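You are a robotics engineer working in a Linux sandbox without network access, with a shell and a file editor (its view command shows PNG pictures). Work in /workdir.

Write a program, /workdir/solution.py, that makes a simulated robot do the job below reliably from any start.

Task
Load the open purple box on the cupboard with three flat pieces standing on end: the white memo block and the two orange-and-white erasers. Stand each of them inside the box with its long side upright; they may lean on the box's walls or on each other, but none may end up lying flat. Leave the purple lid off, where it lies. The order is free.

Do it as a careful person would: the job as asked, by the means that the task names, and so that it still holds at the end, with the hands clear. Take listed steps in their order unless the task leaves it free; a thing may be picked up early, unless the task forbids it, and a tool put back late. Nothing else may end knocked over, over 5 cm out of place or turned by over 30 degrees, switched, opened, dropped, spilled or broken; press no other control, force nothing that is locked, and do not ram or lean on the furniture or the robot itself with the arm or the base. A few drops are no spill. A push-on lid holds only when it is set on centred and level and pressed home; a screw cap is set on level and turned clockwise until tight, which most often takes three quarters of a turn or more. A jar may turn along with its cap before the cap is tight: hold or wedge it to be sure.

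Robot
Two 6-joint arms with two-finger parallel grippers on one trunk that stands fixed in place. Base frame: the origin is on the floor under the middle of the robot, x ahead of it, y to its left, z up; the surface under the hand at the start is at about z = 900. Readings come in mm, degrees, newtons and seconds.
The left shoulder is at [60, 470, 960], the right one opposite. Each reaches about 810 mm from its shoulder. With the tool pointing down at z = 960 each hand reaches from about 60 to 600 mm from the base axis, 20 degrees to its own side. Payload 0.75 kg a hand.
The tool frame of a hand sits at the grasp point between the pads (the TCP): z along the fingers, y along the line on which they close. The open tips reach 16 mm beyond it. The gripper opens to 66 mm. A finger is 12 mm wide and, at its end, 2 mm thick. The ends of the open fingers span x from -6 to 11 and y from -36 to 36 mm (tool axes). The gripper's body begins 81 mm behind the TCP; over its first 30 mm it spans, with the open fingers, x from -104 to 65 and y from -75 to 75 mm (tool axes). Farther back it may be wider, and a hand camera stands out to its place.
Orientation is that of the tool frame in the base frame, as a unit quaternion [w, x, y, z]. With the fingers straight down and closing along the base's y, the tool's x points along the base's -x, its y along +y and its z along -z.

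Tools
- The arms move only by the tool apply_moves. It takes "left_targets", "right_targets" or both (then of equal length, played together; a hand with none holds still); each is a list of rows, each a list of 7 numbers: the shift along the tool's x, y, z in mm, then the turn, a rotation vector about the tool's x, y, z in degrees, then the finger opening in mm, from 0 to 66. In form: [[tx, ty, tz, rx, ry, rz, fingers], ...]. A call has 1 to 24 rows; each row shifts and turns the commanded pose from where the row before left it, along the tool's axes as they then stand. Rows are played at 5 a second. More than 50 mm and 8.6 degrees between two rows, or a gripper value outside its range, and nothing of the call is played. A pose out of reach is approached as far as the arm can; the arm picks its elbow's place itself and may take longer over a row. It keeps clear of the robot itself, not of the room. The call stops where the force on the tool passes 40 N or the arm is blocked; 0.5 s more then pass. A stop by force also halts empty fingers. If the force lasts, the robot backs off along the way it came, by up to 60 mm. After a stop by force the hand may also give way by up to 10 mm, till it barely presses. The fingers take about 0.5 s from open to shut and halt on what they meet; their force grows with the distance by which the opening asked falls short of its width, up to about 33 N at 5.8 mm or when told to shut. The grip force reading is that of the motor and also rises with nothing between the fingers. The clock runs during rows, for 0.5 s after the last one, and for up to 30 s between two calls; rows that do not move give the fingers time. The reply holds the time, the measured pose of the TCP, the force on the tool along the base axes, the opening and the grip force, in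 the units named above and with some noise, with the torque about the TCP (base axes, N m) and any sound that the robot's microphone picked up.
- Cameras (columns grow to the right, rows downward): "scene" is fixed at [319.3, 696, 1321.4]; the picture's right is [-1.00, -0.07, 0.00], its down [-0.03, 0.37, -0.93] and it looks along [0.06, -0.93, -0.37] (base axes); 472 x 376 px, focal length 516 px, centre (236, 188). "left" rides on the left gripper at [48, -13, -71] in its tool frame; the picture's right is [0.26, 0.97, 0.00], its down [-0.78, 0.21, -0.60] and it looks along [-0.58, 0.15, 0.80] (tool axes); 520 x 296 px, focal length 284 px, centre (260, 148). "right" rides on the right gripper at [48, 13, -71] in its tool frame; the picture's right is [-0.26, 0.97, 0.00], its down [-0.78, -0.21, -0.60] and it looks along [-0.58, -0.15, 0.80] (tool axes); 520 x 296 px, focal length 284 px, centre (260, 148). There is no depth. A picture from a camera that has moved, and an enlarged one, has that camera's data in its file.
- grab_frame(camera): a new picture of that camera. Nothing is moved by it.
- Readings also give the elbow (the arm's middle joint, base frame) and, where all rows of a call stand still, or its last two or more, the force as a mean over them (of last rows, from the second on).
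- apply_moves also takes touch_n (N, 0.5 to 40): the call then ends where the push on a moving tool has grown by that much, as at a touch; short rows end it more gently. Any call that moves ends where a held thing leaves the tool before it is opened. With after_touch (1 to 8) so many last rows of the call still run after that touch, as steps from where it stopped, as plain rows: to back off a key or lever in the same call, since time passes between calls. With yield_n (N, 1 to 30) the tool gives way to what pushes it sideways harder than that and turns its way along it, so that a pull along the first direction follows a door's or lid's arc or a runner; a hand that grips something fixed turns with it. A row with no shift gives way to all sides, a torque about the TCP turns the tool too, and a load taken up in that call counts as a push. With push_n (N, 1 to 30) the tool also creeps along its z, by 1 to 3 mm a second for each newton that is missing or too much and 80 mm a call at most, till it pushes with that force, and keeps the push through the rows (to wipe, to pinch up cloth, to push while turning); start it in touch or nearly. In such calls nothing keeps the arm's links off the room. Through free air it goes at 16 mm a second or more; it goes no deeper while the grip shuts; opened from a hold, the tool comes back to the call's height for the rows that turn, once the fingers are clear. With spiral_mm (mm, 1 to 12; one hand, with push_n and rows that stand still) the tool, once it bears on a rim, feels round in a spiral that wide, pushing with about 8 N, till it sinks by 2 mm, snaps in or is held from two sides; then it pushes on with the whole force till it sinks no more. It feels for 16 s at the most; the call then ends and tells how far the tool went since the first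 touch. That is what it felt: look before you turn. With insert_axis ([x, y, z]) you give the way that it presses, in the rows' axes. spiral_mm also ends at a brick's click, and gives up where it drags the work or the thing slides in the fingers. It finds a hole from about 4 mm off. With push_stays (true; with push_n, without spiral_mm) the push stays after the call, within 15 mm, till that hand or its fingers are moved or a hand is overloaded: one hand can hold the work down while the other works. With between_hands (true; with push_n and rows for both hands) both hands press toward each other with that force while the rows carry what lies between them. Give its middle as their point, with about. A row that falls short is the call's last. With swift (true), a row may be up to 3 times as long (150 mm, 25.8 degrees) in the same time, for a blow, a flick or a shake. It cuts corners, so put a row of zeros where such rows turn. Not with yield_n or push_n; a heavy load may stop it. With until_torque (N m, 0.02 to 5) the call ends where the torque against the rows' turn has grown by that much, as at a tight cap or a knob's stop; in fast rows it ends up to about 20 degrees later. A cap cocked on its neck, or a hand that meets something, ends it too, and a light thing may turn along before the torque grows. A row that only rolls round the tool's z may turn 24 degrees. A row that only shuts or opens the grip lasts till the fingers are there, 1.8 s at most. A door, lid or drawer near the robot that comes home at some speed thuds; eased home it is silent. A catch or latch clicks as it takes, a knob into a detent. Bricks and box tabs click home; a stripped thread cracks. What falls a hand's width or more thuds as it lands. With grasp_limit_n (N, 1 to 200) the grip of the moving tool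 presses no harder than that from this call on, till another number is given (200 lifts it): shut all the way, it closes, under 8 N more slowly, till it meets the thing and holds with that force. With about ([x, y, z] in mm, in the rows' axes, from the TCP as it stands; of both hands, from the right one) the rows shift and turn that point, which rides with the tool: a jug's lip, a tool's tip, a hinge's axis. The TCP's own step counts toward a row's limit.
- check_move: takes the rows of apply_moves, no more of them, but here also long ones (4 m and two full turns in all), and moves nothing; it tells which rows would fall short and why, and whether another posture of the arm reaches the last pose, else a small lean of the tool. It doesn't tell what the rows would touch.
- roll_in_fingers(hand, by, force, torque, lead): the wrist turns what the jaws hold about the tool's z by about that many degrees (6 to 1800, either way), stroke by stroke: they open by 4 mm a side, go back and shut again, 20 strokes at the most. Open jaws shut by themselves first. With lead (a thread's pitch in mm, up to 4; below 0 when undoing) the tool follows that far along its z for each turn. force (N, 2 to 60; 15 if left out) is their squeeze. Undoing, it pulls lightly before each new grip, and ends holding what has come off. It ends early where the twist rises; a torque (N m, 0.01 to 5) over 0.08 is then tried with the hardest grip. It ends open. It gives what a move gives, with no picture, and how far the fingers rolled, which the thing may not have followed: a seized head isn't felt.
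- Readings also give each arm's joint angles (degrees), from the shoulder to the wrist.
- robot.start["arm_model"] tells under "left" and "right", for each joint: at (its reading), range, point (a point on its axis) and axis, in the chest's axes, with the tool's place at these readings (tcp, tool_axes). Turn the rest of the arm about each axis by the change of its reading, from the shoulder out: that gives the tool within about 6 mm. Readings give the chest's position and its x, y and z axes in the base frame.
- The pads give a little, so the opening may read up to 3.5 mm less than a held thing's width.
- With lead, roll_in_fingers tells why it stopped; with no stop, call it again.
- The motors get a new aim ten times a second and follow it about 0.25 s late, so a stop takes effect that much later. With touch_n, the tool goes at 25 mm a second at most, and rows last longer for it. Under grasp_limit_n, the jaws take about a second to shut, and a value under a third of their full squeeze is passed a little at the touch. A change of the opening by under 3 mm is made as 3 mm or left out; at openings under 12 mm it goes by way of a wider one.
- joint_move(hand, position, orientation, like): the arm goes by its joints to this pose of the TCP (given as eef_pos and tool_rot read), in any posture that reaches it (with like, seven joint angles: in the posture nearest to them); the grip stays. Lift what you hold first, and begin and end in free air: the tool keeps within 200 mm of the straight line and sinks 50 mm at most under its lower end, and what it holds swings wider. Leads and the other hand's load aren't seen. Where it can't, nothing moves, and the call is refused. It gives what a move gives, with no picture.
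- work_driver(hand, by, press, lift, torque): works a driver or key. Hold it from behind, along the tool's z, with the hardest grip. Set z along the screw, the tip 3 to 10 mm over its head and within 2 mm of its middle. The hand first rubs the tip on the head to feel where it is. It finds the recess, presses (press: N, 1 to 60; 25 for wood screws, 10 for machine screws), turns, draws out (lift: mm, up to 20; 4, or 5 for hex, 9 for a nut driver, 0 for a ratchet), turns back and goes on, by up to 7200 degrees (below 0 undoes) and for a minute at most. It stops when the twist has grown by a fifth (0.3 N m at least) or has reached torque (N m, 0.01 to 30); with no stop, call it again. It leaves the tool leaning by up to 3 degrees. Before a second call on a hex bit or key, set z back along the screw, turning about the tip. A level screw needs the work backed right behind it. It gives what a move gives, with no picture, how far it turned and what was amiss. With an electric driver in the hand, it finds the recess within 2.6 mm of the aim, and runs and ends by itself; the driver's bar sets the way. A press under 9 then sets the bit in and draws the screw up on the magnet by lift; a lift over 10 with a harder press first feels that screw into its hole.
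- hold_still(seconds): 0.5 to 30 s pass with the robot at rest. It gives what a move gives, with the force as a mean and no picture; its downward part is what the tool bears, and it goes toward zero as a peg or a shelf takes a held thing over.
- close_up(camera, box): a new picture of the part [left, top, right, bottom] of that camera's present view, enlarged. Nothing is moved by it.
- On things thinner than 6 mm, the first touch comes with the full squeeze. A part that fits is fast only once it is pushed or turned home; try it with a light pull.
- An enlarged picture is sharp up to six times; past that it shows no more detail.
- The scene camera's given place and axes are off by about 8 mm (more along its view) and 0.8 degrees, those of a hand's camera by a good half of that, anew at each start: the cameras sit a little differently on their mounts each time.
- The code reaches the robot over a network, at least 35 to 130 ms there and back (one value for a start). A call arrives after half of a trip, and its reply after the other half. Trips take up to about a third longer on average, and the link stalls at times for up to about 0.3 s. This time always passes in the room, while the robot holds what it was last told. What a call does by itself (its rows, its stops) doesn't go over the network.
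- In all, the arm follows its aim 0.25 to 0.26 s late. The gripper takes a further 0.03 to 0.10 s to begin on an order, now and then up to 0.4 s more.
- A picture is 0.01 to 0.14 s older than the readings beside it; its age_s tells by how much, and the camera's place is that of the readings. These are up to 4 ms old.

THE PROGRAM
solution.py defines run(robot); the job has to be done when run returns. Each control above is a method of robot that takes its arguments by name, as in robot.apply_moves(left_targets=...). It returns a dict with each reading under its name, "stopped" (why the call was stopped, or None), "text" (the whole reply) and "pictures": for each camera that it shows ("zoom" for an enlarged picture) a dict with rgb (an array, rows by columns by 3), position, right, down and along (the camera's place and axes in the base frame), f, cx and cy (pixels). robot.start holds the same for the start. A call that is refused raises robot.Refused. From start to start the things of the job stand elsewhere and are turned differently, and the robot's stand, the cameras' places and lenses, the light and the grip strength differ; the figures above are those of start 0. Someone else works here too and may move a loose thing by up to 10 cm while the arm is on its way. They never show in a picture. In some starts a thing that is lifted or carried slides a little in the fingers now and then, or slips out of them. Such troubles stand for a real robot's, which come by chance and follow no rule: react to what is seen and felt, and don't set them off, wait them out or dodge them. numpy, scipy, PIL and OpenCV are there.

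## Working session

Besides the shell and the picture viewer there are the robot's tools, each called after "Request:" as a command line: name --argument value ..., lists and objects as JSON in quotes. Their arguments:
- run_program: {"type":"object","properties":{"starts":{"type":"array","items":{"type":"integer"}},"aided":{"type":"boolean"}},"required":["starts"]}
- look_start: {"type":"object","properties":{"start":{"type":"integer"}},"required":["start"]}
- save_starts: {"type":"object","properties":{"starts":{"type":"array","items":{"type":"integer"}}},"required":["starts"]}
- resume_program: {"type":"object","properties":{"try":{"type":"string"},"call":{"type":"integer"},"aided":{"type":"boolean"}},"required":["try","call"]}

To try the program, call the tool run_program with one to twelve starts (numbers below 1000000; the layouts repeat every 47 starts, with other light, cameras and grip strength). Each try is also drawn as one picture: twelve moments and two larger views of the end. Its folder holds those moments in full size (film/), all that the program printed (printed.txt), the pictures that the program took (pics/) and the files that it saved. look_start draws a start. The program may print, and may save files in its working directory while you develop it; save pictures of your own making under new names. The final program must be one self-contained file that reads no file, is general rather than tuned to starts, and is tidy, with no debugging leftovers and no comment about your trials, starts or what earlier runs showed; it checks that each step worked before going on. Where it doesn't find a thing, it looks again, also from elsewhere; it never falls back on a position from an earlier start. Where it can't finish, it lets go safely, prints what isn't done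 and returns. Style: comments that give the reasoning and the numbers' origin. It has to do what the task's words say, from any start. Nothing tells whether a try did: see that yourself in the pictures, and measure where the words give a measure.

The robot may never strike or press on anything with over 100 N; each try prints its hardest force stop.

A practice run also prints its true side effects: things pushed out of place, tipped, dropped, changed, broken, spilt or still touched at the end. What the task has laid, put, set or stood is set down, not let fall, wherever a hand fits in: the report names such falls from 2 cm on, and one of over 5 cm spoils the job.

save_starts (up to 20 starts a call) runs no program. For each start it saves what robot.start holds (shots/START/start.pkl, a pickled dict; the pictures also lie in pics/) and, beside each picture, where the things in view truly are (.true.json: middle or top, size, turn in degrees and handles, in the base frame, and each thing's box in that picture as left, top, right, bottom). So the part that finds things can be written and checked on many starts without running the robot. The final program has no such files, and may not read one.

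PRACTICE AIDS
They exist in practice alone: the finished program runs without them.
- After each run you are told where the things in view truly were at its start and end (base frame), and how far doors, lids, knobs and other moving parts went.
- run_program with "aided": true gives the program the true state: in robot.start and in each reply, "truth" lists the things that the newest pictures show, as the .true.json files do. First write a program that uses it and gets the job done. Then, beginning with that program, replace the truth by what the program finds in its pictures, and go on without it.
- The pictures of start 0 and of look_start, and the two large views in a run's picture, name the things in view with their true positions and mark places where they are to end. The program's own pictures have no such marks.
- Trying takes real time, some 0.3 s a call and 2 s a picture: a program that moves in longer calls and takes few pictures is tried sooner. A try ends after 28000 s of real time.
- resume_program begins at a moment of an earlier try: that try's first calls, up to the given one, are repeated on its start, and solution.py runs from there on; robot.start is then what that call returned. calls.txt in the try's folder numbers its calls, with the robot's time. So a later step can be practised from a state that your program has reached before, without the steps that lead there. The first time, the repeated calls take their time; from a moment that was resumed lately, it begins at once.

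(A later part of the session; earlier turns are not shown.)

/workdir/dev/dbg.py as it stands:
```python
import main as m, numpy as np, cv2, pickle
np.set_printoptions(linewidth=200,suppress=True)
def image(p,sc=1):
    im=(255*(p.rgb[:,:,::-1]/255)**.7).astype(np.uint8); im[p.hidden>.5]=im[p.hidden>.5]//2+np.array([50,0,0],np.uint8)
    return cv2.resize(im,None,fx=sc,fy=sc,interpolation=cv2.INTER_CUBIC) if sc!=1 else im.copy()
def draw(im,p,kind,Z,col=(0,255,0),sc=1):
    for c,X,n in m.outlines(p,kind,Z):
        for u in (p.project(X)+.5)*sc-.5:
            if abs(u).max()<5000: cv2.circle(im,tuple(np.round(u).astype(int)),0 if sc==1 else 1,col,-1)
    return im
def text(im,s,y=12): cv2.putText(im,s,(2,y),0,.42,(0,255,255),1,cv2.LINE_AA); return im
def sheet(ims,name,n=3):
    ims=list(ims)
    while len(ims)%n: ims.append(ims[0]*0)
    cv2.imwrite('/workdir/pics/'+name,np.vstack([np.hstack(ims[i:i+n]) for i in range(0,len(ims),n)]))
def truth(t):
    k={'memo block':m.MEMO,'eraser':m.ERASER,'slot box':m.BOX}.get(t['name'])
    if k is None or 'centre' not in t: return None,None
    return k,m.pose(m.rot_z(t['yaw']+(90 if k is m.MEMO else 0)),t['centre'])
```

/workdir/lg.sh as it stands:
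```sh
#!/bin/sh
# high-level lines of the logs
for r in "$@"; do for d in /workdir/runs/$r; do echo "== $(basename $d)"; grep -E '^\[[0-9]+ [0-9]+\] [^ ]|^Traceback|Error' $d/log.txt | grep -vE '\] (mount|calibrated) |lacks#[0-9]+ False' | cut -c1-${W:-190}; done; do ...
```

Request:
run_program --starts '[141,144,145,147,148,149,150,151,152,153,154,156]'

```text
start 141: the program ran to its end; ended at 446 s after 378 calls; force stops 0; side effects: none; picture: runs/030_start141/film.png
truly, at the start (base frame, mm): memo block middle [479.0, 24.0, 907.0], turned 42.0 degrees; eraser middle [353.0, 144.0, 906.0], turned 24.0 degrees; eraser middle [429.0, -72.0, 906.0], turned 106.0 degrees; slot box middle [540.0, -116.0, 929.0], turned 82.0 degrees; slotted lid middle [580.0, -240.0, 904.0], turned 0.0 degrees; notebook middle [580.0, 330.0, 906.0], turned 90.0 degrees
truly, at the end (base frame, mm): memo block middle [523.0, -107.0, 945.0], turned -118.0 degrees; eraser middle [560.0, -82.0, 935.0], turned -115.0 degrees; eraser middle [574.0, -134.0, 935.0], turned 66.0 degrees; notebook middle [580.0, 330.0, 906.0], turned 90.0 degrees; slotted lid middle [580.0, -240.0, 904.0], turned 0.0 degrees
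truly, parts that move: right cupboard door slides from 0 (shut) to 335 (open) mm: 0 at the start, 0 to 0 on the way, 0 at the end
All three pieces were stood in the box.
done t 445.6 calls 378

start 144: the program ran to its end; ended at 398 s after 366 calls; force stops 0; side effects: none; picture: runs/030_start144/film.png
truly, at the start (base frame, mm): memo block middle [572.0, 106.0, 907.0], turned -72.0 degrees; eraser middle [481.0, 172.0, 906.0], turned 134.0 degrees; eraser middle [347.0, -57.0, 906.0], turned 134.0 degrees; slot box middle [576.0, -11.0, 929.0], turned 169.0 degrees; slotted lid middle [580.0, -190.0, 904.0], turned 0.0 degrees; notebook middle [580.0, 380.0, 906.0], turned 90.0 degrees; book middle [543.0, 526.0, 1017.0], turned -90.0 degrees
truly, at the end (base frame, mm): memo block middle [574.0, -11.0, 945.0], turned 79.0 degrees; eraser middle [590.0, -37.0, 935.0], turned -22.0 degrees; eraser middle [603.0, 0.0, 935.0], turned 157.0 degrees
truly, parts that move: right cupboard door slides from 0 (shut) to 335 (open) mm: 0 at the start, 0 to 0 on the way, 0 at the end
All three pieces were stood in the box.
done t 397.9 calls 366

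start 145: the program ran to its end; ended at 424 s after 376 calls; force stops 0; side effects: none; picture: runs/030_start145/film.png
truly, at the start (base frame, mm): memo block middle [701.0, 161.0, 907.0], turned 58.0 degrees; eraser middle [433.0, 63.0, 906.0], turned 173.0 degrees; eraser middle [445.0, -32.0, 906.0], turned 88.0 degrees; slot box middle [639.0, 8.0, 929.0], turned 46.0 degrees; notebook middle [630.0, 330.0, 906.0], turned 90.0 degrees; book middle [593.0, 476.0, 1017.0], turned -90.0 degrees; glue stick middle [430.0, 550.0, 948.0], turned 0.0 degrees; slotted lid middle [630.0, -240.0, 904.0], turned 0.0 degrees
truly, at the end (base frame, mm): memo block middle [630.0, 19.0, 945.0], turned -134.0 degrees; slot box top [639.0, 8.0, 904.0], turned 46.0 degrees; eraser middle [658.0, 20.0, 935.0], turned 115.0 degrees; eraser middle [631.0, -9.0, 935.0], turned 115.0 degrees; book middle [593.0, 476.0, 1017.0], turned -90.0 degrees
Trouble: the eraser is no longer where it was.
All three pieces were stood in the box. The last look did not show one eraser.
done t 424.2 calls 376

start 147: the program ran to its end; ended at 394 s after 345 calls; force stops 0; side effects: none; picture: runs/030_start147/film.png
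truly, at the start (base frame, mm): memo block middle [613.0, 254.0, 907.0], turned 153.0 degrees; eraser middle [461.0, 275.0, 906.0], turned -37.0 degrees; eraser middle [338.0, -12.0, 906.0], turned 99.0 degrees; slot box middle [499.0, 42.0, 929.0], turned 9.0 degrees; notebook middle [580.0, 430.0, 906.0], turned 90.0 degrees; slotted lid middle [580.0, -140.0, 904.0], turned 0.0 degrees; book middle [543.0, 576.0, 1017.0], turned -90.0 degrees; book middle [543.0, 613.0, 1017.0], turned -90.0 degrees
truly, at the end (base frame, mm): memo block middle [516.0, 44.0, 945.0], turned -81.0 degrees; eraser middle [535.0, 30.0, 935.0], turned -172.0 degrees; eraser middle [532.0, 65.0, 935.0], turned 8.0 degrees; book middle [543.0, 576.0, 1017.0], turned -90.0 degrees; book middle [543.0, 613.0, 1017.0], turned -90.0 degrees; notebook middle [580.0, 430.0, 906.0], turned 90.0 degrees; book middle [543.0, 650.0, 1017.0], turned -90.0 degrees
truly, parts that move: right cupboard door slides from 0 (shut) to 335 (open) mm: 0 at the start, 0 to 0 on the way, 0 at the end
All three pieces were stood in the box.
done t 393.6 calls 345

start 148: the program ran to its end; ended at 526 s after 440 calls; force stops 0; side effects: none; picture: runs/030_start148/film.png
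truly, at the start (base frame, mm): memo block middle [433.0, 196.0, 907.0], turned 160.0 degrees; eraser middle [329.0, 132.0, 906.0], turned 19.0 degrees; eraser middle [362.0, 8.0, 906.0], turned -106.0 degrees; slot box middle [544.0, 50.0, 929.0], turned -63.0 degrees; slotted lid middle [580.0, -140.0, 904.0], turned 0.0 degrees; notebook middle [580.0, 430.0, 906.0], turned 90.0 degrees
truly, at the end (base frame, mm): memo block middle [550.0, 35.0, 945.0], turned 27.0 degrees; slot box top [544.0, 50.0, 904.0], turned -62.0 degrees; eraser middle [577.0, 28.0, 935.0], turned 116.0 degrees; eraser middle [545.0, 8.0, 935.0], turned 116.0 degrees; notebook middle [580.0, 430.0, 906.0], turned 90.0 degrees
truly, parts that move: right cupboard door slides from 0 (shut) to 335 (open) mm: 0 at the start, 0 to 0 on the way, 0 at the end
Trouble: the eraser does not sit in the fingers as it was taken.
Trouble: the eraser is not quite where it was.
Trouble: the left arm stopped in row 4 (left hand): the held thing left the tool; the commanded pose is now the measured one.
All three pieces were stood in the box.
done t 525.8 calls 440

start 149: the program ran to its end; ended at 331 s after 307 calls; force stops 0; side effects: none; picture: runs/030_start149/film.png
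truly, at the start (base frame, mm): memo block middle [602.0, 280.0, 907.0], turned -180.0 degrees; eraser middle [402.0, 119.0, 906.0], turned -102.0 degrees; eraser middle [345.0, 78.0, 906.0], turned -53.0 degrees; slotted lid middle [580.0, -90.0, 904.0], turned 0.0 degrees; slot box middle [640.0, 99.0, 929.0], turned 53.0 degrees; notebook middle [580.0, 480.0, 906.0], turned 90.0 degrees; book middle [543.0, 626.0, 1017.0], turned -90.0 degrees
truly, at the end (base frame, mm): memo block middle [637.0, 102.0, 945.0], turned 54.0 degrees; slot box top [640.0, 99.0, 904.0], turned 53.0 degrees; eraser middle [673.0, 85.0, 935.0], turned -176.0 degrees; eraser middle [665.0, 110.0, 935.0], turned -176.0 degrees; book middle [543.0, 626.0, 1017.0], turned -90.0 degrees; notebook middle [580.0, 480.0, 906.0], turned 90.0 degrees; book middle [543.0, 663.0, 1017.0], turned -90.0 degrees
All three pieces were stood in the box.
done t 331.2 calls 307

start 150: the program ran to its end; ended at 445 s after 380 calls; force stops 0; side effects: none; picture: runs/030_start150/film.png
truly, at the start (base frame, mm): memo block middle [561.0, 195.0, 907.0], turned -107.0 degrees; eraser middle [409.0, 162.0, 906.0], turned -124.0 degrees; eraser middle [511.0, -184.0, 906.0], turned -17.0 degrees; glue stick middle [430.0, 650.0, 948.0], turned 0.0 degrees; book middle [593.0, 650.0, 1017.0], turned -90.0 degrees; book middle [593.0, 613.0, 1017.0], turned -90.0 degrees; book middle [593.0, 576.0, 1017.0], turned -90.0 degrees; slot box middle [560.0, 88.0, 929.0], turned -93.0 degrees; slotted lid middle [630.0, -140.0, 904.0], turned 0.0 degrees
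truly, at the end (base frame, mm): memo block middle [560.0, 72.0, 945.0], turned -3.0 degrees; slot box top [559.0, 88.0, 904.0], turned -93.0 degrees; eraser middle [538.0, 53.0, 935.0], turned 90.0 degrees; eraser middle [581.0, 52.0, 935.0], turned 90.0 degrees; glue stick middle [430.0, 650.0, 948.0], turned 0.0 degrees; book middle [593.0, 576.0, 1017.0], turned -90.0 degrees; book middle [593.0, 613.0, 1017.0], turned -90.0 degrees; notebook middle [630.0, 430.0, 906.0], turned 90.0 degrees; book middle [593.0, 650.0, 1017.0], turned -90.0 degrees
All three pieces were stood in the box.
done t 444.4 calls 380

start 151: the program ran to its end; ended at 363 s after 337 calls; force stops 0; side effects: none; picture: runs/030_start151/film.png
truly, at the start (base frame, mm): memo block middle [628.0, 239.0, 907.0], turned 43.0 degrees; eraser middle [392.0, 10.0, 906.0], turned -116.0 degrees; eraser middle [455.0, -172.0, 906.0], turned -20.0 degrees; glue stick middle [380.0, 650.0, 948.0], turned 0.0 degrees; book middle [543.0, 650.0, 1017.0], turned -90.0 degrees; book middle [543.0, 613.0, 1017.0], turned -90.0 degrees; book middle [543.0, 576.0, 1017.0], turned -90.0 degrees; slot box middle [509.0, 33.0, 929.0], turned 19.0 degrees; slotted lid middle [580.0, -140.0, 904.0], turned 0.0 degrees; notebook middle [580.0, 430.0, 906.0], turned 90.0 degrees
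truly, at the end (base frame, mm): memo block middle [507.0, 41.0, 945.0], turned -161.0 degrees; eraser middle [533.0, 18.0, 935.0], turned -2.0 degrees; eraser middle [547.0, 30.0, 935.0], turned 178.0 degrees; glue stick middle [380.0, 650.0, 948.0], turned 0.0 degrees; book middle [543.0, 576.0, 1017.0], turned -90.0 degrees; book middle [543.0, 613.0, 1017.0], turned -90.0 degrees; notebook middle [580.0, 430.0, 906.0], turned 90.0 degrees; book middle [543.0, 650.0, 1017.0], turned -90.0 degrees
truly, parts that move: right cupboard door slides from 0 (shut) to 335 (open) mm: 0 at the start, 0 to 0 on the way, 0 at the end
All three pieces were stood in the box.
done t 362.5 calls 337

start 152: the program ran to its end; ended at 409 s after 351 calls; force stops 0; side effects: none; picture: runs/030_start152/film.png
truly, at the start (base frame, mm): memo block middle [543.0, 164.0, 907.0], turned -100.0 degrees; eraser middle [411.0, 102.0, 906.0], turned 141.0 degrees; eraser middle [373.0, 9.0, 906.0], turned -117.0 degrees; glue stick middle [380.0, 600.0, 948.0], turned 0.0 degrees; slot box middle [561.0, -46.0, 929.0], turned 73.0 degrees; book middle [543.0, 600.0, 1017.0], turned -90.0 degrees; book middle [543.0, 563.0, 1017.0], turned -90.0 degrees; book middle [543.0, 526.0, 1017.0], turned -90.0 degrees; slotted lid middle [580.0, -190.0, 904.0], turned 0.0 degrees
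truly, at the end (base frame, mm): memo block middle [551.0, -44.0, 945.0], turned 68.0 degrees; eraser middle [565.0, -69.0, 935.0], turned 43.0 degrees; eraser middle [589.0, -18.0, 935.0], turned 45.0 degrees; glue stick middle [380.0, 600.0, 948.0], turned 0.0 degrees; book middle [543.0, 526.0, 1017.0], turned -90.0 degrees; book middle [543.0, 563.0, 1017.0], turned -90.0 degrees; book middle [543.0, 600.0, 1017.0], turned -90.0 degrees; notebook middle [580.0, 380.0, 906.0], turned 90.0 degrees; slotted lid middle [580.0, -190.0, 904.0], turned 0.0 degrees
truly, parts that move: right cupboard door slides from 0 (shut) to 335 (open) mm: 0 at the start, 0 to 0 on the way, 0 at the end
Trouble: the right arm stopped in row 7 (right hand): the held thing left the tool; the commanded pose is now the measured one.
Trouble: the eraser is no longer where it was.
All three pieces were stood in the box.
done t 409.0 calls 351

start 153: the program ran to its end; ended at 348 s after 321 calls; force stops 0; side effects: none; picture: runs/030_start153/film.png
truly, at the start (base frame, mm): memo block middle [633.0, 289.0, 907.0], turned 102.0 degrees; eraser middle [327.0, 211.0, 906.0], turned 91.0 degrees; eraser middle [394.0, 46.0, 906.0], turned -164.0 degrees; slotted lid middle [580.0, 10.0, 904.0], turned 0.0 degrees; slot box middle [633.0, 139.0, 929.0], turned 173.0 degrees
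truly, at the end (base frame, mm): memo block middle [630.0, 138.0, 945.0], turned -97.0 degrees; eraser middle [666.0, 124.0, 935.0], turned 136.0 degrees; eraser middle [647.0, 116.0, 935.0], turned -44.0 degrees
truly, parts that move: right cupboard door slides from 0 (shut) to 335 (open) mm: 0 at the start, 0 to 0 on the way, 0 at the end
All three pieces were stood in the box.
done t 348.4 calls 321

start 154: the program ran to its end; ended at 434 s after 384 calls; force stops 0; side effects: none; picture: runs/030_start154/film.png
truly, at the start (base frame, mm): memo block middle [619.0, 121.0, 907.0], turned 3.0 degrees; eraser middle [526.0, 188.0, 906.0], turned -8.0 degrees; eraser middle [341.0, -67.0, 906.0], turned -126.0 degrees; slot box middle [557.0, -22.0, 929.0], turned 48.0 degrees; slotted lid middle [580.0, -190.0, 904.0], turned 0.0 degrees; notebook middle [580.0, 380.0, 906.0], turned 90.0 degrees; book middle [543.0, 526.0, 1017.0], turned -90.0 degrees
truly, at the end (base frame, mm): memo block middle [569.0, -35.0, 945.0], turned -137.0 degrees; slot box top [557.0, -22.0, 904.0], turned 48.0 degrees; eraser middle [572.0, -55.0, 935.0], turned 155.0 degrees; eraser middle [567.0, 15.0, 935.0], turned -25.0 degrees; notebook middle [580.0, 380.0, 906.0], turned 90.0 degrees; slotted lid middle [580.0, -190.0, 904.0], turned 0.0 degrees
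Trouble: the eraser is not quite where it was.
Trouble: the memo block can't be taken as planned.
All three pieces were stood in the box.
done t 434.4 calls 384

start 156: the program ran to its end; ended at 326 s after 300 calls; force stops 0; side effects: none; picture: runs/030_start156/film.png
truly, at the start (base frame, mm): memo block middle [533.0, 240.0, 907.0], turned 148.0 degrees; eraser middle [536.0, 143.0, 906.0], turned 27.0 degrees; eraser middle [388.0, -55.0, 906.0], turned 112.0 degrees; notebook middle [580.0, 380.0, 906.0], turned 90.0 degrees; book middle [543.0, 526.0, 1017.0], turned -90.0 degrees; slot box middle [590.0, 28.0, 929.0], turned -107.0 degrees; slotted lid middle [580.0, -190.0, 904.0], turned 0.0 degrees; book middle [543.0, 563.0, 1017.0], turned -90.0 degrees; glue stick middle [380.0, 600.0, 948.0], turned 0.0 degrees; book middle [543.0, 600.0, 1017.0], turned -90.0 degrees
truly, at the end (base frame, mm): memo block middle [592.0, 26.0, 945.0], turned -107.0 degrees; eraser middle [627.0, 27.0, 935.0], turned 160.0 degrees; eraser middle [604.0, 14.0, 935.0], turned -20.0 degrees; glue stick middle [380.0, 600.0, 948.0], turned 0.0 degrees; book middle [543.0, 526.0, 1017.0], turned -90.0 degrees; book middle [543.0, 563.0, 1017.0], turned -90.0 degrees; book middle [543.0, 600.0, 1017.0], turned -90.0 degrees; notebook middle [580.0, 380.0, 906.0], turned 90.0 degrees; slotted lid middle [580.0, -190.0, 904.0], turned 0.0 degrees
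All three pieces were stood in the box.
done t 326.1 calls 300
```

```bash
cd /workdir; W=200 ./lg.sh '030_start145' '030_start148' '030_start152' '030_start154'
```

```text
== 030_start145
[111 113] PICK eraser left -1 35 cost 4.6
[126 139] hoist [[404.0, 67.0, 957.0], [464.0, 67.0, 957.0], [464.0, 67.0, 1037.0]] 0.0s
[149 168] lowered [-0.1  1.7  0.4  0.2  0.3 -0.1]
[149 168] let go [659.5  19.9 935.3] yaw -37.2 tilt 89.7 q [39. 35.]
[158 177] PUT done 
[158 177] PICK eraser left -1 35 cost 5.1
[165 195] LOOK FAILED #68 eraser
[165 195] TROUBLE in pick the eraser is no longer where it was
[165 195] RECOVER 
[175 208] PICK eraser left -1 35 cost 5.1
[192 231] hoist [[519.0, 70.0, 1038.0]] 0.0s
[213 256] lowered [ 1.1  1.3  0.5 -0.4  0.3  0.5]
[213 256] let go [633.   -8.8 935.2] yaw 51.9 tilt 90.1 q [40. 36.]
[222 266] PUT done 
[222 266] PICK memo block left -1 35 cost 2.1
[241 286] hoist [[671.0, 182.0, 960.0], [611.0, 182.0, 960.0], [611.0, 182.0, 1040.0]] 0.0s
[264 313] lowered [ 1.9 -0.1  0.  -0.2 -0.4  0.1]
[264 313] let go [632.3  17.6 944.8] yaw -48.1 tilt 88.4 q [48. 33.]
[273 322] standing#118 False memo 0.41/0.65 [631.6  18.3 944.7] lean 0
[278 325] standing#121 False memo 0.79/1.00 [632.   17.9 944.8] lean 0
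[284 331] inspected, unseen []
[284 331] PUT done 
[289 337] standing#128 False memo 0.80/1.00 [640.2  14.9 946. ] lean 5
[290 337] standing#129 False eras 0.80/1.00 [660.1  19.7 933.9] lean 0
[291 337] standing#130 False eras 0.80/1.00 [632.8  -8.7 934. ] lean 1
[298 343] standing#135 False eras 0.68/0.66 [660.2  20.6 934.8] lean 0
[300 343] standing#137 False eras None [633.1  -7.8 934.9] lean 1
[305 347] standing#140 False eras 0.73/0.94 [660.1  20.  934.5] lean 0
[306 347] standing#141 False eras 0.73/0.94 [632.9  -8.3 934.5] lean 1
[311 353] standing#144 False eras 0.70/1.00 [659.7  20.1 934.3] lean 0
[312 353] standing#145 False eras 0.70/1.00 [632.5  -8.3 934.2] lean 1
[319 361] standing#148 False eras 0.77/0.94 [659.9  20.5 933.9] lean 1
[320 361] standing#149 False eras 0.77/0.94 [632.5  -7.7 934.1] lean 1
[327 364] standing#154 False eras 0.81/0.52 [632.2  -7.7 933.9] lean 1
[334 372] standing#157 False eras 0.83/0.92 [632.3  -7.9 935.3] lean 1
[341 380] standing#160 False eras 0.78/0.84 [631.7  -7.6 934.7] lean 1
[346 386] standing#163 False eras 0.72/0.80 [631.9  -7.7 935. ] lean 1
[372 418] inspected, unseen ['eraser']
== 030_start148
[94 93] LOOK FAILED #37 eraser
[136 131] PICK eraser left -1 35 cost 0.2
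[153 165] hoist [[362.0, 147.0, 957.0], [442.0, 207.0, 957.0], [442.0, 207.0, 1037.0]] 0.2s
[158 171] hold#63 False 0.63/0.39 [0. 0. 0. 0. 0. 0.] at [ 419.9  199.2 1025.2] yaw 19.0 tilt 0.9 w 20.8 
[158 171] TROUBLE in pick the eraser does not sit in the fingers as it was taken
[158 171] RECOVER 
[160 174] LAY [357.7 145.  919.7]
[160 174] hoist [[362.0, 147.0, 957.0], [442.0, 207.0, 957.0], [442.0, 207.0, 1037.0]] 0.3s
[163 176] hold#65 False 0.37/0.22 [0. 0. 0. 0. 0. 0.] at [ 417.4  199.2 1024.6] yaw 19.1 tilt 0.8 w 20.8 
[168 185] lowered [ 2.5  1.7 -0.3 -0.1  0.1  0.1]
[168 185] let go [336.6 138.8 907.2] yaw 19.1 tilt 0.8 q [76. 92.]
[177 196] PICK eraser left 1 35 cost 0.2
[185 224] TROUBLE in pick the eraser is not quite where it was
[185 224] RECOVER 
[187 229] PICK eraser left 1 35 cost 0.2
[204 263] hoist [[349.0, -49.0, 957.0], [449.0, 111.0, 957.0], [449.0, 111.0, 1037.0]] 0.1s
[214 281] hold#84 True 0.99/0.64 [-0.5  0.2  1.9 -1.   2.6 -0.4] at [ 513.1   78.5 1021.8] yaw 164.9 tilt 89.4 w 20.8 
[229 295] lowered [ 1.2 -0.9  1.  -0.7 -0.2  0.4]
[229 295] let go [549.4  13.8 935.9] yaw 120.9 tilt 87.2 q [68. 33.]
[238 304] PUT done 
[238 304] PICK eraser left 1 35 cost 0.6
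[263 342] hoist [[302.0, 125.0, 957.0], [402.0, 85.0, 957.0], [402.0, 85.0, 1037.0]] 0.0s
[275 359] hold#107 True 0.97/0.67 [ 2.  -0.8  0.2 -0.4  3.6  0.1] at [ 548.    99.1 1018.7] yaw 69.8 tilt 89.6 w 20.8 
[282 362] LOOK FAILED #112 box
[288 370] lowered [ 1.7  0.6 -0.  -0.2  0.2  0.1]
[288 370] let go [581.3  33.1 934.7] yaw 122.5 tilt 86.6 q [62. 38.]
[297 379] PUT done 
[297 379] PICK memo block left 1 35 cost -0.9
[317 406] STOP time_s: 405.6
[317 406] TROUBLE in send the left arm stopped in row 4 (left hand): the held thing left the tool; the commanded pose is now the measured one
[317 406] RECOVER 
[324 416] PICK memo block left -1 35 cost -0.9
[341 435] hoist [[456.0, 235.0, 960.0], [476.0, 215.0, 960.0], [476.0, 215.0, 1040.0]] 0.0s
[351 451] hold#140 True 1.00/0.81 [ 1.4 -0.3  1.7  0.4  3.8  0.5] at [ 543.8  152.9 1031.9] yaw 147.1 tilt 91.8 w 56.9 
[364 462] lowered [-0.3 -0.4  0.4 -0.  -0.  -0.1]
[364 462] let go [554.4  40.2 944.9] yaw -62.6 tilt 88.0 q [70. 35.]
[373 471] PUT done 
[378 473] standing#153 False eras 0.64/0.93 [550.3  11.7 934.7] lean 2
[379 473] standing#154 False eras 0.64/0.93 [580.9  33.5 934.4] lean 1
[381 473] standing#156 False memo None [554.3  39.7 944.8] lean 2
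[389 479] standing#162 False eras None [580.9  34.5 934.8] lean 1
[397 485] standing#168 False eras None [580.9  34.1 935. ] lean 1
[403 490] standing#172 False eras None [580.7  34.2 934.9] lean 1
[409 496] standing#176 False eras None [581.3  34.1 935. ] lean 1
[417 504] standing#180 False eras None [580.7  32.7 935.4] lean 0
[422 507] standing#183 False eras 0.73/0.86 [578.5  32.5 934.1] lean 0
[430 515] standing#187 False eras None [581.3  32.6 932.4] lean 1
[436 520] inspected, unseen []
== 030_start152
[74 84] LOOK FAILED #29 box
[124 130] PICK eraser right -1 35 cost 0.4
[141 161] hoist [[357.0, -19.0, 957.0], [437.0, -19.0, 957.0], [437.0, -19.0, 1037.0]] 0.0s
[143 165] STOP time_s: 164.6
[143 165] TROUBLE in send the right arm stopped in row 7 (right hand): the held thing left the tool; the commanded pose is now the measured one
[143 165] RECOVER 
[153 176] PICK eraser right -1 35 cost 0.4
[160 199] LOOK FAILED #63 eraser
[160 199] TROUBLE in pick the eraser is no longer where it was
[160 199] RECOVER 
[178 218] PICK eraser right -1 35 cost 0.4
[193 243] hoist [[362.0, -83.0, 957.0], [422.0, -63.0, 957.0], [422.0, -63.0, 1037.0]] 0.0s
[210 261] LOOK FAILED #89 box
[218 272] lowered [ 1.   1.4  1.7  0.4 -0.6 -0.1]
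[218 272] let go [587.2 -15.3 935.7] yaw 82.4 tilt 87.1 q [50. 48.]
[227 280] PUT done 
[227 280] PICK eraser left -1 35 cost 2.3
[244 302] hoist [[384.0, 123.0, 957.0], [424.0, 103.0, 957.0], [424.0, 103.0, 1037.0]] 0.0s
[267 328] lowered [ 0.5  0.6  0.5 -0.1 -0.   0.3]
[267 328] let go [561.5 -68.4 935.2] yaw 102.4 tilt 90.1 q [50. 29.]
[276 336] PUT done 
[276 336] PICK memo block left -1 30 cost 1.2
[293 356] hoist [[504.0, 172.0, 1040.0]] 0.0s
[314 379] lowered [-0.5 -1.2 -0.1 -0.1 -0.2 -0.2]
[314 379] let go [548.9 -43.1 945.2] yaw -19.8 tilt 88.2 q [55. 37.]
[323 387] PUT done 
[328 393] standing#143 False eras 0.58/0.95 [561.2 -68.1 934.3] lean 0
[330 393] standing#145 False memo None [547.3 -43.2 946.4] lean 7
[332 393] standing#147 False eras None [586.4 -18.4 934.4] lean 1
[337 400] standing#150 False eras 0.57/1.00 [561.2 -68.  935. ] lean 1
[347 403] inspected, unseen []
== 030_start154
[124 129] PICK eraser right -1 35 cost 0.2
[134 155] TROUBLE in pick the eraser is not quite where it was
[134 155] RECOVER 
[136 159] PICK eraser right -1 35 cost 0.2
[151 181] hoist [[339.0, -148.0, 957.0], [419.0, -128.0, 957.0], [419.0, -128.0, 1037.0]] 0.0s
[168 200] LOOK FAILED #71 box
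[176 211] lowered [ 1.7  0.   1.8  0.2 -0.4 -0.4]
[176 211] let go [564.2  10.7 936.3] yaw 51.3 tilt 86.9 q [63. 23.]
[185 219] PUT done 
[185 219] PICK eraser left 1 35 cost 1.9
[206 246] hoist [[490.0, 188.0, 1037.0]] 0.0s
[222 264] LOOK FAILED #95 box
[228 272] lowered [-0.1  1.6  0.5  0.3  0.   0.2]
[228 272] let go [567.5 -60.7 934.3] yaw 139.1 tilt 86.3 q [42. 37.]
[237 280] PUT done 
[237 280] PICK memo block left -1 35 cost 2.6
[248 291] TROUBLE in pick the memo block can't be taken as planned
[248 291] RECOVER 
[275 321] PICK memo block left -1 40 cost 6.7
[292 342] hoist [[614.0, 155.0, 960.0], [574.0, 155.0, 960.0], [574.0, 155.0, 1040.0]] 0.0s
[302 359] hold#127 True 1.00/0.80 [ 1.3  0.2  2.2 -0.4  4.   0. ] at [ 539.   116.8 1071. ] yaw 115.9 tilt 91.9 w 57.2 
[315 371] lowered [ 1.2 -1.1 -0.4 -0.5 -0.4  0.1]
[315 371] let go [564.7 -41.7 943.9] yaw -43.4 tilt 88.6 q [35. 49.]
[324 379] PUT done 
[331 382] standing#142 False eras 0.84/0.87 [567.2 -61.2 934.5] lean 0
[338 389] standing#147 False eras 0.81/0.86 [567.4 -61.1 934.9] lean 0
[344 395] standing#150 False eras 0.82/0.71 [565.8 -60.7 933.1] lean 1
[349 400] standing#153 False eras 0.95/1.00 [567.2 -61.3 934.3] lean 0
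[354 406] standing#156 False eras 0.80/1.00 [567.1 -61.4 934.7] lean 0
[362 414] standing#160 False eras None [566.6 -60.4 935.1] lean 1
[368 417] standing#164 False eras None [566.8 -60.3 936.3] lean 1
[374 423] standing#168 False eras None [566.7 -60.6 935.1] lean 1
[380 429] inspected, unseen []
```

View /workdir/runs/030_start145/film.png

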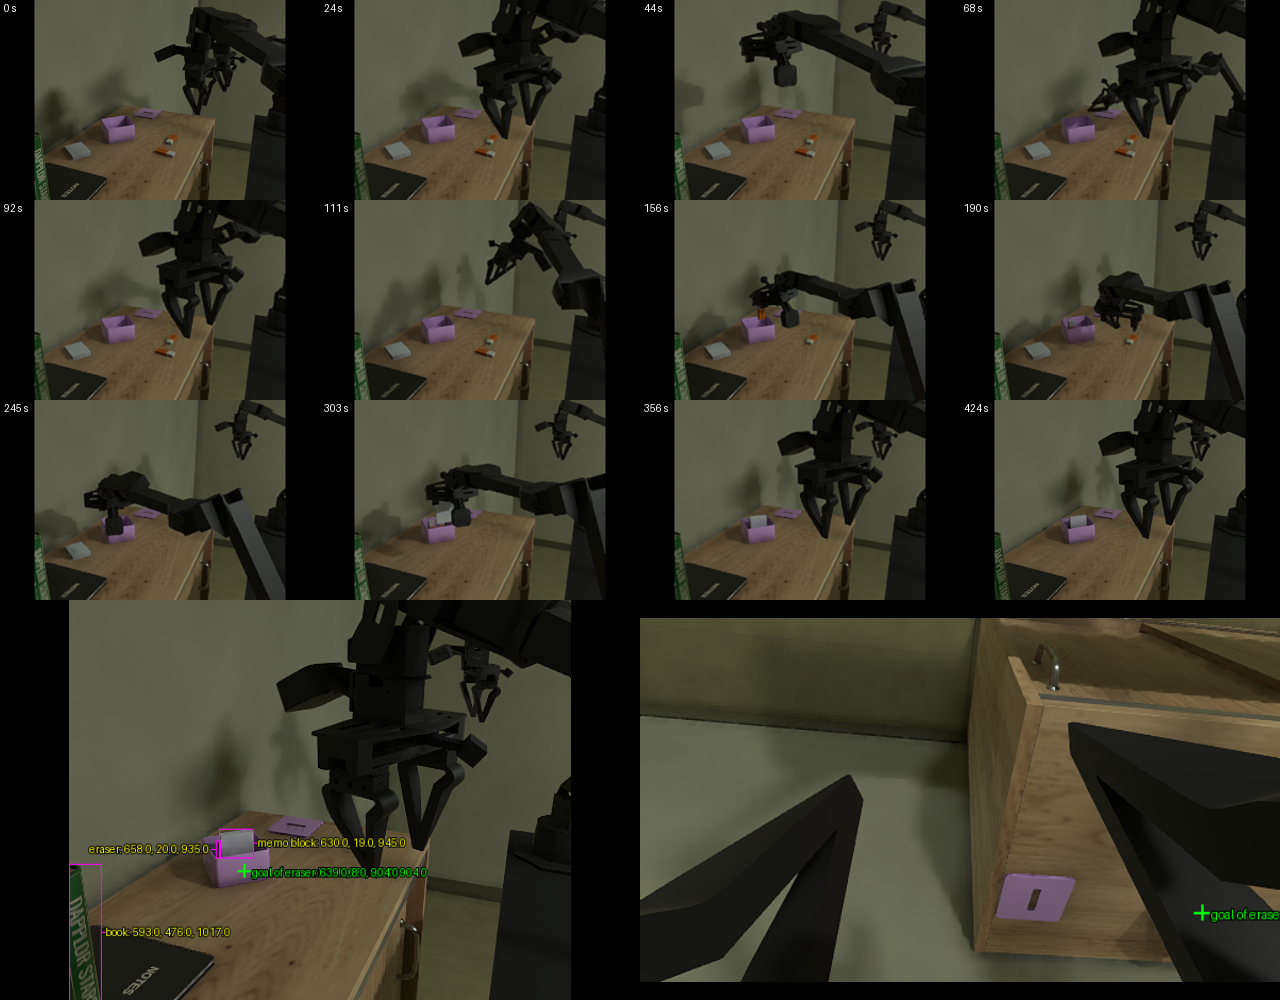

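```bash
cd /workdir/dev; cat show.py; grep -n 'hold#' ../runs/030_start148/log.txt | cut -c1-170 | head -8; python3 show.py 030_start148 60 61 62 63 64 65
```

```text
"show.py run ids... [run ids...]: pictures with their fits"
from dbg import *
import sys
KINDS={k.name:k for k in(m.BOX,m.MEMO,m.ERASER)}
def load(run): return pickle.load(open(f'/workdir/runs/{run}/log.pkl','rb'))
def pic(d):
    p=m.Picture(d['shot'],d['cast']); p.hidden=d['hidden'].astype(np.float32); p.camera=d['camera']; p.joints=d['joints']; return p
if __name__=='__main__':
    ims=[]
    for a in sys.argv[1:]:
        if 'start' in a: L=load(a); continue
        x=a.split('-')
        for i in range(int(x[0]),int(x[-1])+1):
            if i>=len(L['pics']): continue
            p=pic(L['pics'][i]); im=image(p); s='#%d c%d'%(i,L['pics'][i]['call'])
            for f in [f for f in L['fits'] if f['id']==i][:3]:
                k=KINDS[f['kind']]; draw(im,p,k,f['guess'],(0,0,255))
                if f['fit']: draw(im,p,k,f['fit'][0]); s+=' %.2f/%.2f'%f['fit'][2:4]
                else: s+=' None'
            ims.append(text(im,s))
    sheet(ims,'m1.png')
79:[152 164]  hold#61 True 0.92/0.60 [ 1.1  0.9 -1.2  0.7  0.5  0.7] at [334.3 135.6 906.1] yaw 18.7 tilt 0.6 w 20.8 
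85:[158 171] hold#63 False 0.63/0.39 [0. 0. 0. 0. 0. 0.] at [ 419.9  199.2 1025.2] yaw 19.0 tilt 0.9 w 20.8 
92:[163 176] hold#65 False 0.37/0.22 [0. 0. 0. 0. 0. 0.] at [ 417.4  199.2 1024.6] yaw 19.1 tilt 0.8 w 20.8 
132:[203 261]  hold#79 True 0.77/0.46 [ 0.2  1.4 -0.1  0.7  0.   0.8] at [337.8 -78.4 905.7] yaw -114.8 tilt 0.2 w 20.8 
138:[209 270]  hold#81 True 0.90/0.64 [-0.8  0.4  1.  -0.  -0.2 -0.2] at [ 438.3   84.1 1019.6] yaw -114.8 tilt 0.8 w 20.8 
140:[214 281] hold#84 True 0.99/0.64 [-0.5  0.2  1.9 -1.   2.6 -0.4] at [ 513.1   78.5 1021.8] yaw 164.9 tilt 89.4 w 20.8 
144:[220 285]  hold#88 True 0.98/0.64 [ 0.3 -0.1 -0.5  0.1  0.1  0.1] at [ 542.2   27.5 1003. ] yaw 115.3 tilt 86.3 w 20.8 
186:[262 340]  hold#102 True 0.85/0.73 [-1.7 -0.2  2.2  0.1 -0.5 -0.4] at [333.9 137.1 904.7] yaw 20.8 tilt 1.1 w 21.1 
```

View /workdir/pics/m1.png

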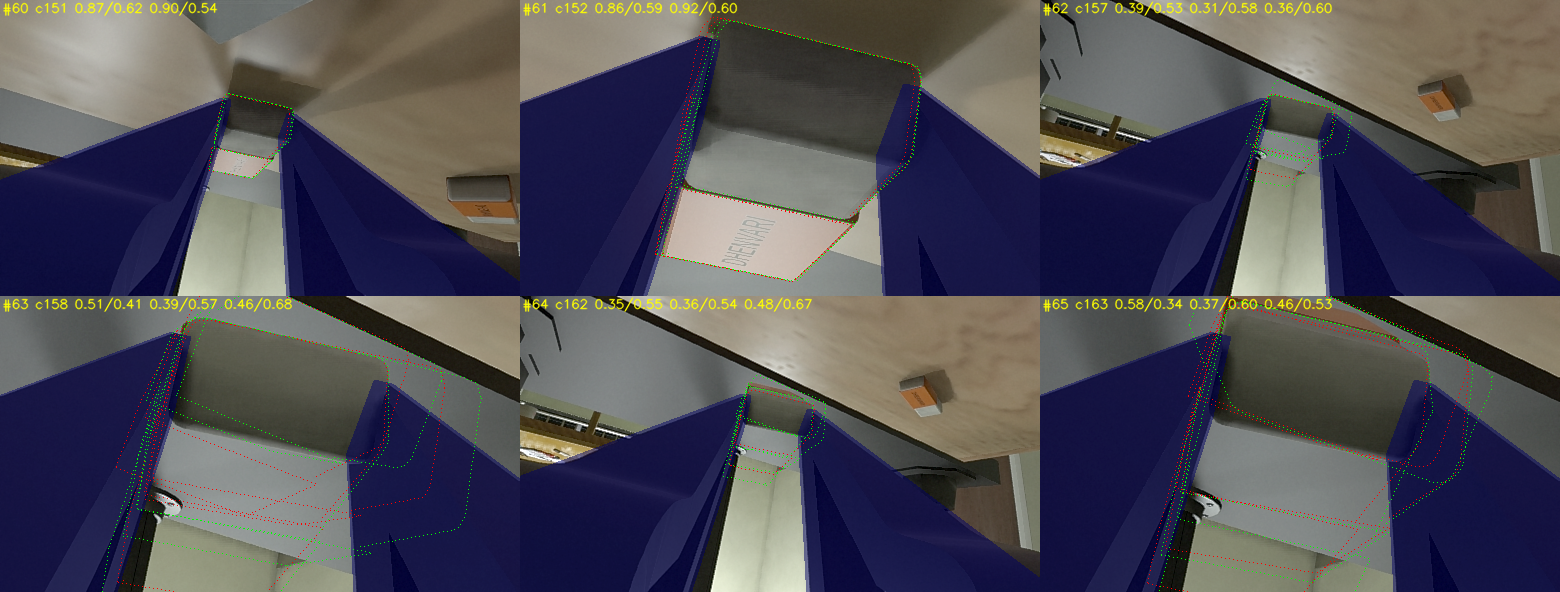

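Request:
run_program --starts '[157,158,159,160,161,162,163,164,165,166,167,168]'

```text
start 157: the simulator could not run this start; take another

start 158: the program ran to its end; ended at 435 s after 373 calls; force stops 0; side effects: none; picture: runs/031_start158/film.png
truly, at the start (base frame, mm): memo block middle [407.0, 183.0, 907.0], turned -78.0 degrees; slot box top [617.0, -23.0, 904.0], turned 148.0 degrees; eraser middle [506.0, 168.0, 906.0], turned 45.0 degrees; eraser middle [398.0, -224.0, 906.0], turned 94.0 degrees; slotted lid middle [580.0, -190.0, 904.0], turned 0.0 degrees; slot box middle [617.0, -23.0, 929.0], turned 148.0 degrees; notebook middle [580.0, 380.0, 906.0], turned 90.0 degrees
truly, at the end (base frame, mm): memo block middle [636.0, -46.0, 945.0], turned 42.0 degrees; slot box top [617.0, -24.0, 904.0], turned 148.0 degrees; eraser middle [609.0, -3.0, 935.0], turned -175.0 degrees; eraser middle [628.0, 7.0, 935.0], turned -175.0 degrees; glue stick middle [380.0, 600.0, 948.0], turned 0.0 degrees; book middle [543.0, 526.0, 1017.0], turned -90.0 degrees; book middle [543.0, 563.0, 1017.0], turned -90.0 degrees; book middle [543.0, 600.0, 1017.0], turned -90.0 degrees; notebook middle [580.0, 380.0, 906.0], turned 90.0 degrees
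Trouble: the eraser is no longer where it was.
All three pieces were stood in the box.
done t 435.4 calls 373

start 159: the program ran to its end; ended at 614 s after 540 calls; force stops 1, the hardest at 40 N; side effects: none; picture: runs/031_start159/film.png
truly, at the start (base frame, mm): memo block middle [402.0, 85.0, 907.0], turned -93.0 degrees; eraser middle [513.0, 149.0, 906.0], turned -23.0 degrees; eraser middle [385.0, -143.0, 906.0], turned -149.0 degrees; slotted lid middle [580.0, -240.0, 904.0], turned 0.0 degrees; notebook middle [580.0, 330.0, 906.0], turned 90.0 degrees
truly, at the end (base frame, mm): memo block middle [667.0, -79.0, 945.0], turned 146.0 degrees; slot box top [681.0, -62.0, 904.0], turned 61.0 degrees; eraser middle [693.0, -73.0, 935.0], turned -62.0 degrees; eraser middle [705.0, -62.0, 935.0], turned -62.0 degrees; glue stick middle [380.0, 550.0, 948.0], turned 0.0 degrees; book middle [543.0, 476.0, 1017.0], turned -90.0 degrees; book middle [543.0, 513.0, 1017.0], turned -90.0 degrees; book middle [543.0, 550.0, 1017.0], turned -90.0 degrees; notebook middle [580.0, 330.0, 906.0], turned 90.0 degrees; slotted lid middle [580.0, -240.0, 904.0], turned 0.0 degrees
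Trouble: the eraser is no longer where it was.
All three pieces were stood in the box. The last look did not show one eraser.
done t 614.1 calls 540

start 160: the program ran to its end; ended at 463 s after 425 calls; force stops 0; side effects: none; picture: runs/031_start160/film.png
truly, at the start (base frame, mm): memo block middle [646.0, 206.0, 907.0], turned -45.0 degrees; eraser middle [339.0, 197.0, 906.0], turned -63.0 degrees; eraser middle [341.0, 58.0, 906.0], turned 118.0 degrees; slot box middle [491.0, 78.0, 929.0], turned -1.0 degrees; notebook middle [580.0, 480.0, 906.0], turned 90.0 degrees; book middle [543.0, 626.0, 1017.0], turned -90.0 degrees
truly, at the end (base frame, mm): memo block middle [491.0, 60.0, 945.0], turned -1.0 degrees; slot box top [491.0, 78.0, 904.0], turned -1.0 degrees; eraser middle [500.0, 42.0, 935.0], turned 128.0 degrees; eraser middle [526.0, 93.0, 935.0], turned -52.0 degrees; slot box middle [491.0, 78.0, 929.0], turned -1.0 degrees
truly, parts that move: right cupboard door slides from 0 (shut) to 335 (open) mm: 0 at the start, 0 to 0 on the way, 0 at the end
Trouble: the left arm stopped in row 9 (left hand): the held thing left the tool; the commanded pose is now the measured one.
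All three pieces were stood in the box.
done t 462.9 calls 425

start 161: the program ran to its end; ended at 457 s after 408 calls; force stops 0; side effects: none; picture: runs/031_start161/film.png
truly, at the start (base frame, mm): memo block middle [592.0, 258.0, 907.0], turned 93.0 degrees; eraser middle [379.0, 265.0, 906.0], turned -7.0 degrees; eraser middle [526.0, 55.0, 906.0], turned 134.0 degrees; slot box middle [396.0, 120.0, 929.0], turned 12.0 degrees; notebook middle [580.0, 480.0, 906.0], turned 90.0 degrees; book middle [543.0, 626.0, 1017.0], turned -90.0 degrees
truly, at the end (base frame, mm): memo block middle [401.0, 100.0, 945.0], turned -168.0 degrees; slot box top [397.0, 120.0, 904.0], turned 12.0 degrees; eraser middle [428.0, 144.0, 935.0], turned 123.0 degrees; eraser middle [390.0, 81.0, 935.0], turned -57.0 degrees; slot box middle [397.0, 120.0, 929.0], turned 12.0 degrees; notebook middle [580.0, 480.0, 906.0], turned 90.0 degrees
Trouble: the left arm stopped in row 4 (left hand): the held thing left the tool; the commanded pose is now the measured one.
All three pieces were stood in the box.
done t 457.2 calls 408

start 162: the program ran to its end; ended at 667 s after 614 calls; force stops 7, the hardest at 40 N; side effects: none; picture: runs/031_start162/film.png
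truly, at the start (base frame, mm): memo block middle [631.0, 312.0, 907.0], turned 101.0 degrees; eraser middle [384.0, 309.0, 906.0], turned 27.0 degrees; eraser middle [380.0, -35.0, 906.0], turned 71.0 degrees; slotted lid middle [580.0, -90.0, 904.0], turned 0.0 degrees; slot box middle [590.0, 42.0, 929.0], turned -25.0 degrees; notebook middle [580.0, 480.0, 906.0], turned 90.0 degrees; book middle [543.0, 626.0, 1017.0], turned -90.0 degrees
truly, at the end (base frame, mm): memo block middle [585.0, 32.0, 945.0], turned -103.0 degrees; slot box top [584.0, 30.0, 904.0], turned -14.0 degrees; eraser middle [594.0, 2.0, 935.0], turned 150.0 degrees; eraser middle [619.0, 28.0, 935.0], turned -30.0 degrees; book middle [543.0, 626.0, 1017.0], turned -90.0 degrees; glue stick middle [380.0, 700.0, 948.0], turned 0.0 degrees; notebook middle [580.0, 480.0, 906.0], turned 90.0 degrees; book middle [543.0, 663.0, 1017.0], turned -90.0 degrees; book middle [543.0, 700.0, 1017.0], turned -90.0 degrees
Trouble: the right arm stopped in row 2 (right hand): the force on the tool passed its limit at 40 N (the readings are from after the stop); the commanded pose is now the measured one.
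All three pieces were stood in the box. The last look did not show one eraser.
done t 666.9 calls 614

start 163: the program ran to its end; ended at 557 s after 458 calls; force stops 1, the hardest at 40 N; side effects: none; picture: runs/031_start163/film.png
truly, at the start (base frame, mm): memo block middle [522.0, 185.0, 907.0], turned 113.0 degrees; eraser middle [544.0, 98.0, 906.0], turned -2.0 degrees; eraser middle [381.0, -260.0, 906.0], turned 143.0 degrees; glue stick middle [430.0, 550.0, 948.0], turned 0.0 degrees; book middle [593.0, 550.0, 1017.0], turned -90.0 degrees; book middle [593.0, 513.0, 1017.0], turned -90.0 degrees; slot box middle [546.0, -67.0, 929.0], turned -36.0 degrees; book middle [593.0, 476.0, 1017.0], turned -90.0 degrees; slotted lid middle [630.0, -240.0, 904.0], turned 0.0 degrees
truly, at the end (base frame, mm): memo block middle [539.0, -61.0, 945.0], turned -126.0 degrees; eraser middle [548.0, -98.0, 935.0], turned -174.0 degrees; eraser middle [578.0, -46.0, 935.0], turned -173.0 degrees; glue stick middle [430.0, 550.0, 948.0], turned 0.0 degrees; book middle [593.0, 476.0, 1017.0], turned -90.0 degrees; book middle [593.0, 513.0, 1017.0], turned -90.0 degrees; book middle [593.0, 550.0, 1017.0], turned -90.0 degrees
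Trouble: the right arm stopped in row 4 (right hand): the held thing left the tool; the commanded pose is now the measured one.
Trouble: the right arm stopped in row 1 (right hand): the held thing left the tool; the commanded pose is now the measured one.
Trouble: the right arm stopped in row 1 (right hand): the held thing left the tool; the commanded pose is now the measured one.
Trouble: the right arm stopped in row 10 (right hand): the held thing left the tool; the commanded pose is now the measured one.
All three pieces were stood in the box.
done t 556.8 calls 458

start 164: the simulator could not run this start; take another

start 165: the program ran to its end; ended at 632 s after 490 calls; force stops 1, the hardest at 40 N; side effects: none; picture: runs/031_start165/film.png
truly, at the start (base frame, mm): memo block middle [679.0, 124.0, 907.0], turned -174.0 degrees; slot box top [612.0, -25.0, 904.0], turned -10.0 degrees; eraser middle [526.0, 123.0, 906.0], turned -76.0 degrees; eraser middle [451.0, -133.0, 906.0], turned -74.0 degrees; slotted lid middle [580.0, -190.0, 904.0], turned 0.0 degrees; slot box middle [612.0, -25.0, 929.0], turned -10.0 degrees; notebook middle [580.0, 380.0, 906.0], turned 90.0 degrees
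truly, at the end (base frame, mm): memo block middle [677.0, 127.0, 907.0], turned -174.0 degrees; eraser middle [634.0, -22.0, 935.0], turned 60.0 degrees; eraser middle [611.0, 8.0, 935.0], turned 60.0 degrees; glue stick middle [380.0, 600.0, 948.0], turned 0.0 degrees; book middle [543.0, 526.0, 1017.0], turned -90.0 degrees; book middle [543.0, 563.0, 1017.0], turned -90.0 degrees; book middle [543.0, 600.0, 1017.0], turned -90.0 degrees; notebook middle [580.0, 380.0, 906.0], turned 90.0 degrees; slotted lid middle [580.0, -190.0, 904.0], turned 0.0 degrees
Trouble: the right arm stopped in row 1 (right hand): the held thing left the tool; the commanded pose is now the measured one.
Trouble: the memo block does not slide.
Trouble: the memo block does not slide.
Trouble: the memo block does not slide.
Trouble: the memo block does not slide.
Not done: not standing in the box: memo block.
done t 631.8 calls 490

start 166: the program ran to its end; ended at 469 s after 415 calls; force stops 0; side effects: none; picture: runs/031_start166/film.png
truly, at the start (base frame, mm): memo block middle [426.0, -49.0, 907.0], turned 11.0 degrees; slot box top [669.0, -86.0, 904.0], turned 159.0 degrees; eraser middle [345.0, 39.0, 906.0], turned 148.0 degrees; eraser middle [533.0, -158.0, 906.0], turned -152.0 degrees; slotted lid middle [580.0, -290.0, 904.0], turned 0.0 degrees; notebook middle [580.0, 280.0, 906.0], turned 90.0 degrees; slot box middle [669.0, -86.0, 929.0], turned 159.0 degrees
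truly, at the end (base frame, mm): memo block middle [666.0, -95.0, 945.0], turned 155.0 degrees; slot box top [669.0, -86.0, 904.0], turned 159.0 degrees; eraser middle [659.0, -69.0, 935.0], turned -67.0 degrees; eraser middle [675.0, -55.0, 935.0], turned 113.0 degrees; glue stick middle [380.0, 500.0, 948.0], turned 0.0 degrees; book middle [543.0, 426.0, 1017.0], turned -90.0 degrees; book middle [543.0, 463.0, 1017.0], turned -90.0 degrees; book middle [543.0, 500.0, 1017.0], turned -90.0 degrees; slotted lid middle [580.0, -290.0, 904.0], turned 0.0 degrees; notebook middle [580.0, 280.0, 906.0], turned 90.0 degrees
All three pieces were stood in the box. The last look did not show one eraser.
done t 468.6 calls 415

start 167: the program ran to its end; ended at 328 s after 302 calls; force stops 0; side effects: none; picture: runs/031_start167/film.png
truly, at the start (base frame, mm): memo block middle [640.0, 187.0, 907.0], turned 8.0 degrees; eraser middle [479.0, 156.0, 906.0], turned 111.0 degrees; eraser middle [465.0, -161.0, 906.0], turned -76.0 degrees; glue stick middle [430.0, 550.0, 948.0], turned 0.0 degrees; slot box middle [536.0, 21.0, 929.0], turned -63.0 degrees; book middle [593.0, 550.0, 1017.0], turned -90.0 degrees; book middle [593.0, 513.0, 1017.0], turned -90.0 degrees; book middle [593.0, 476.0, 1017.0], turned -90.0 degrees; slotted lid middle [630.0, -240.0, 904.0], turned 0.0 degrees
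truly, at the end (base frame, mm): memo block middle [533.0, 27.0, 945.0], turned -153.0 degrees; eraser middle [536.0, -17.0, 935.0], turned -39.0 degrees; eraser middle [574.0, 23.0, 935.0], turned -39.0 degrees; glue stick middle [430.0, 550.0, 948.0], turned 0.0 degrees; book middle [593.0, 476.0, 1017.0], turned -90.0 degrees; book middle [593.0, 513.0, 1017.0], turned -90.0 degrees; book middle [593.0, 550.0, 1017.0], turned -90.0 degrees; notebook middle [630.0, 330.0, 906.0], turned 90.0 degrees
All three pieces were stood in the box.
done t 328.3 calls 302

start 168: the program ran to its end; ended at 395 s after 361 calls; force stops 0; side effects: none; picture: runs/031_start168/film.png
truly, at the start (base frame, mm): memo block middle [420.0, 262.0, 907.0], turned 21.0 degrees; eraser middle [460.0, 70.0, 906.0], turned -42.0 degrees; eraser middle [463.0, -108.0, 906.0], turned -133.0 degrees; slotted lid middle [580.0, -90.0, 904.0], turned 0.0 degrees
truly, at the end (base frame, mm): memo block middle [658.0, 82.0, 945.0], turned 66.0 degrees; eraser middle [672.0, 51.0, 935.0], turned 62.0 degrees; eraser middle [683.0, 94.0, 935.0], turned -118.0 degrees; notebook middle [580.0, 480.0, 906.0], turned 90.0 degrees
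All three pieces were stood in the box.
done t 395.4 calls 361
```

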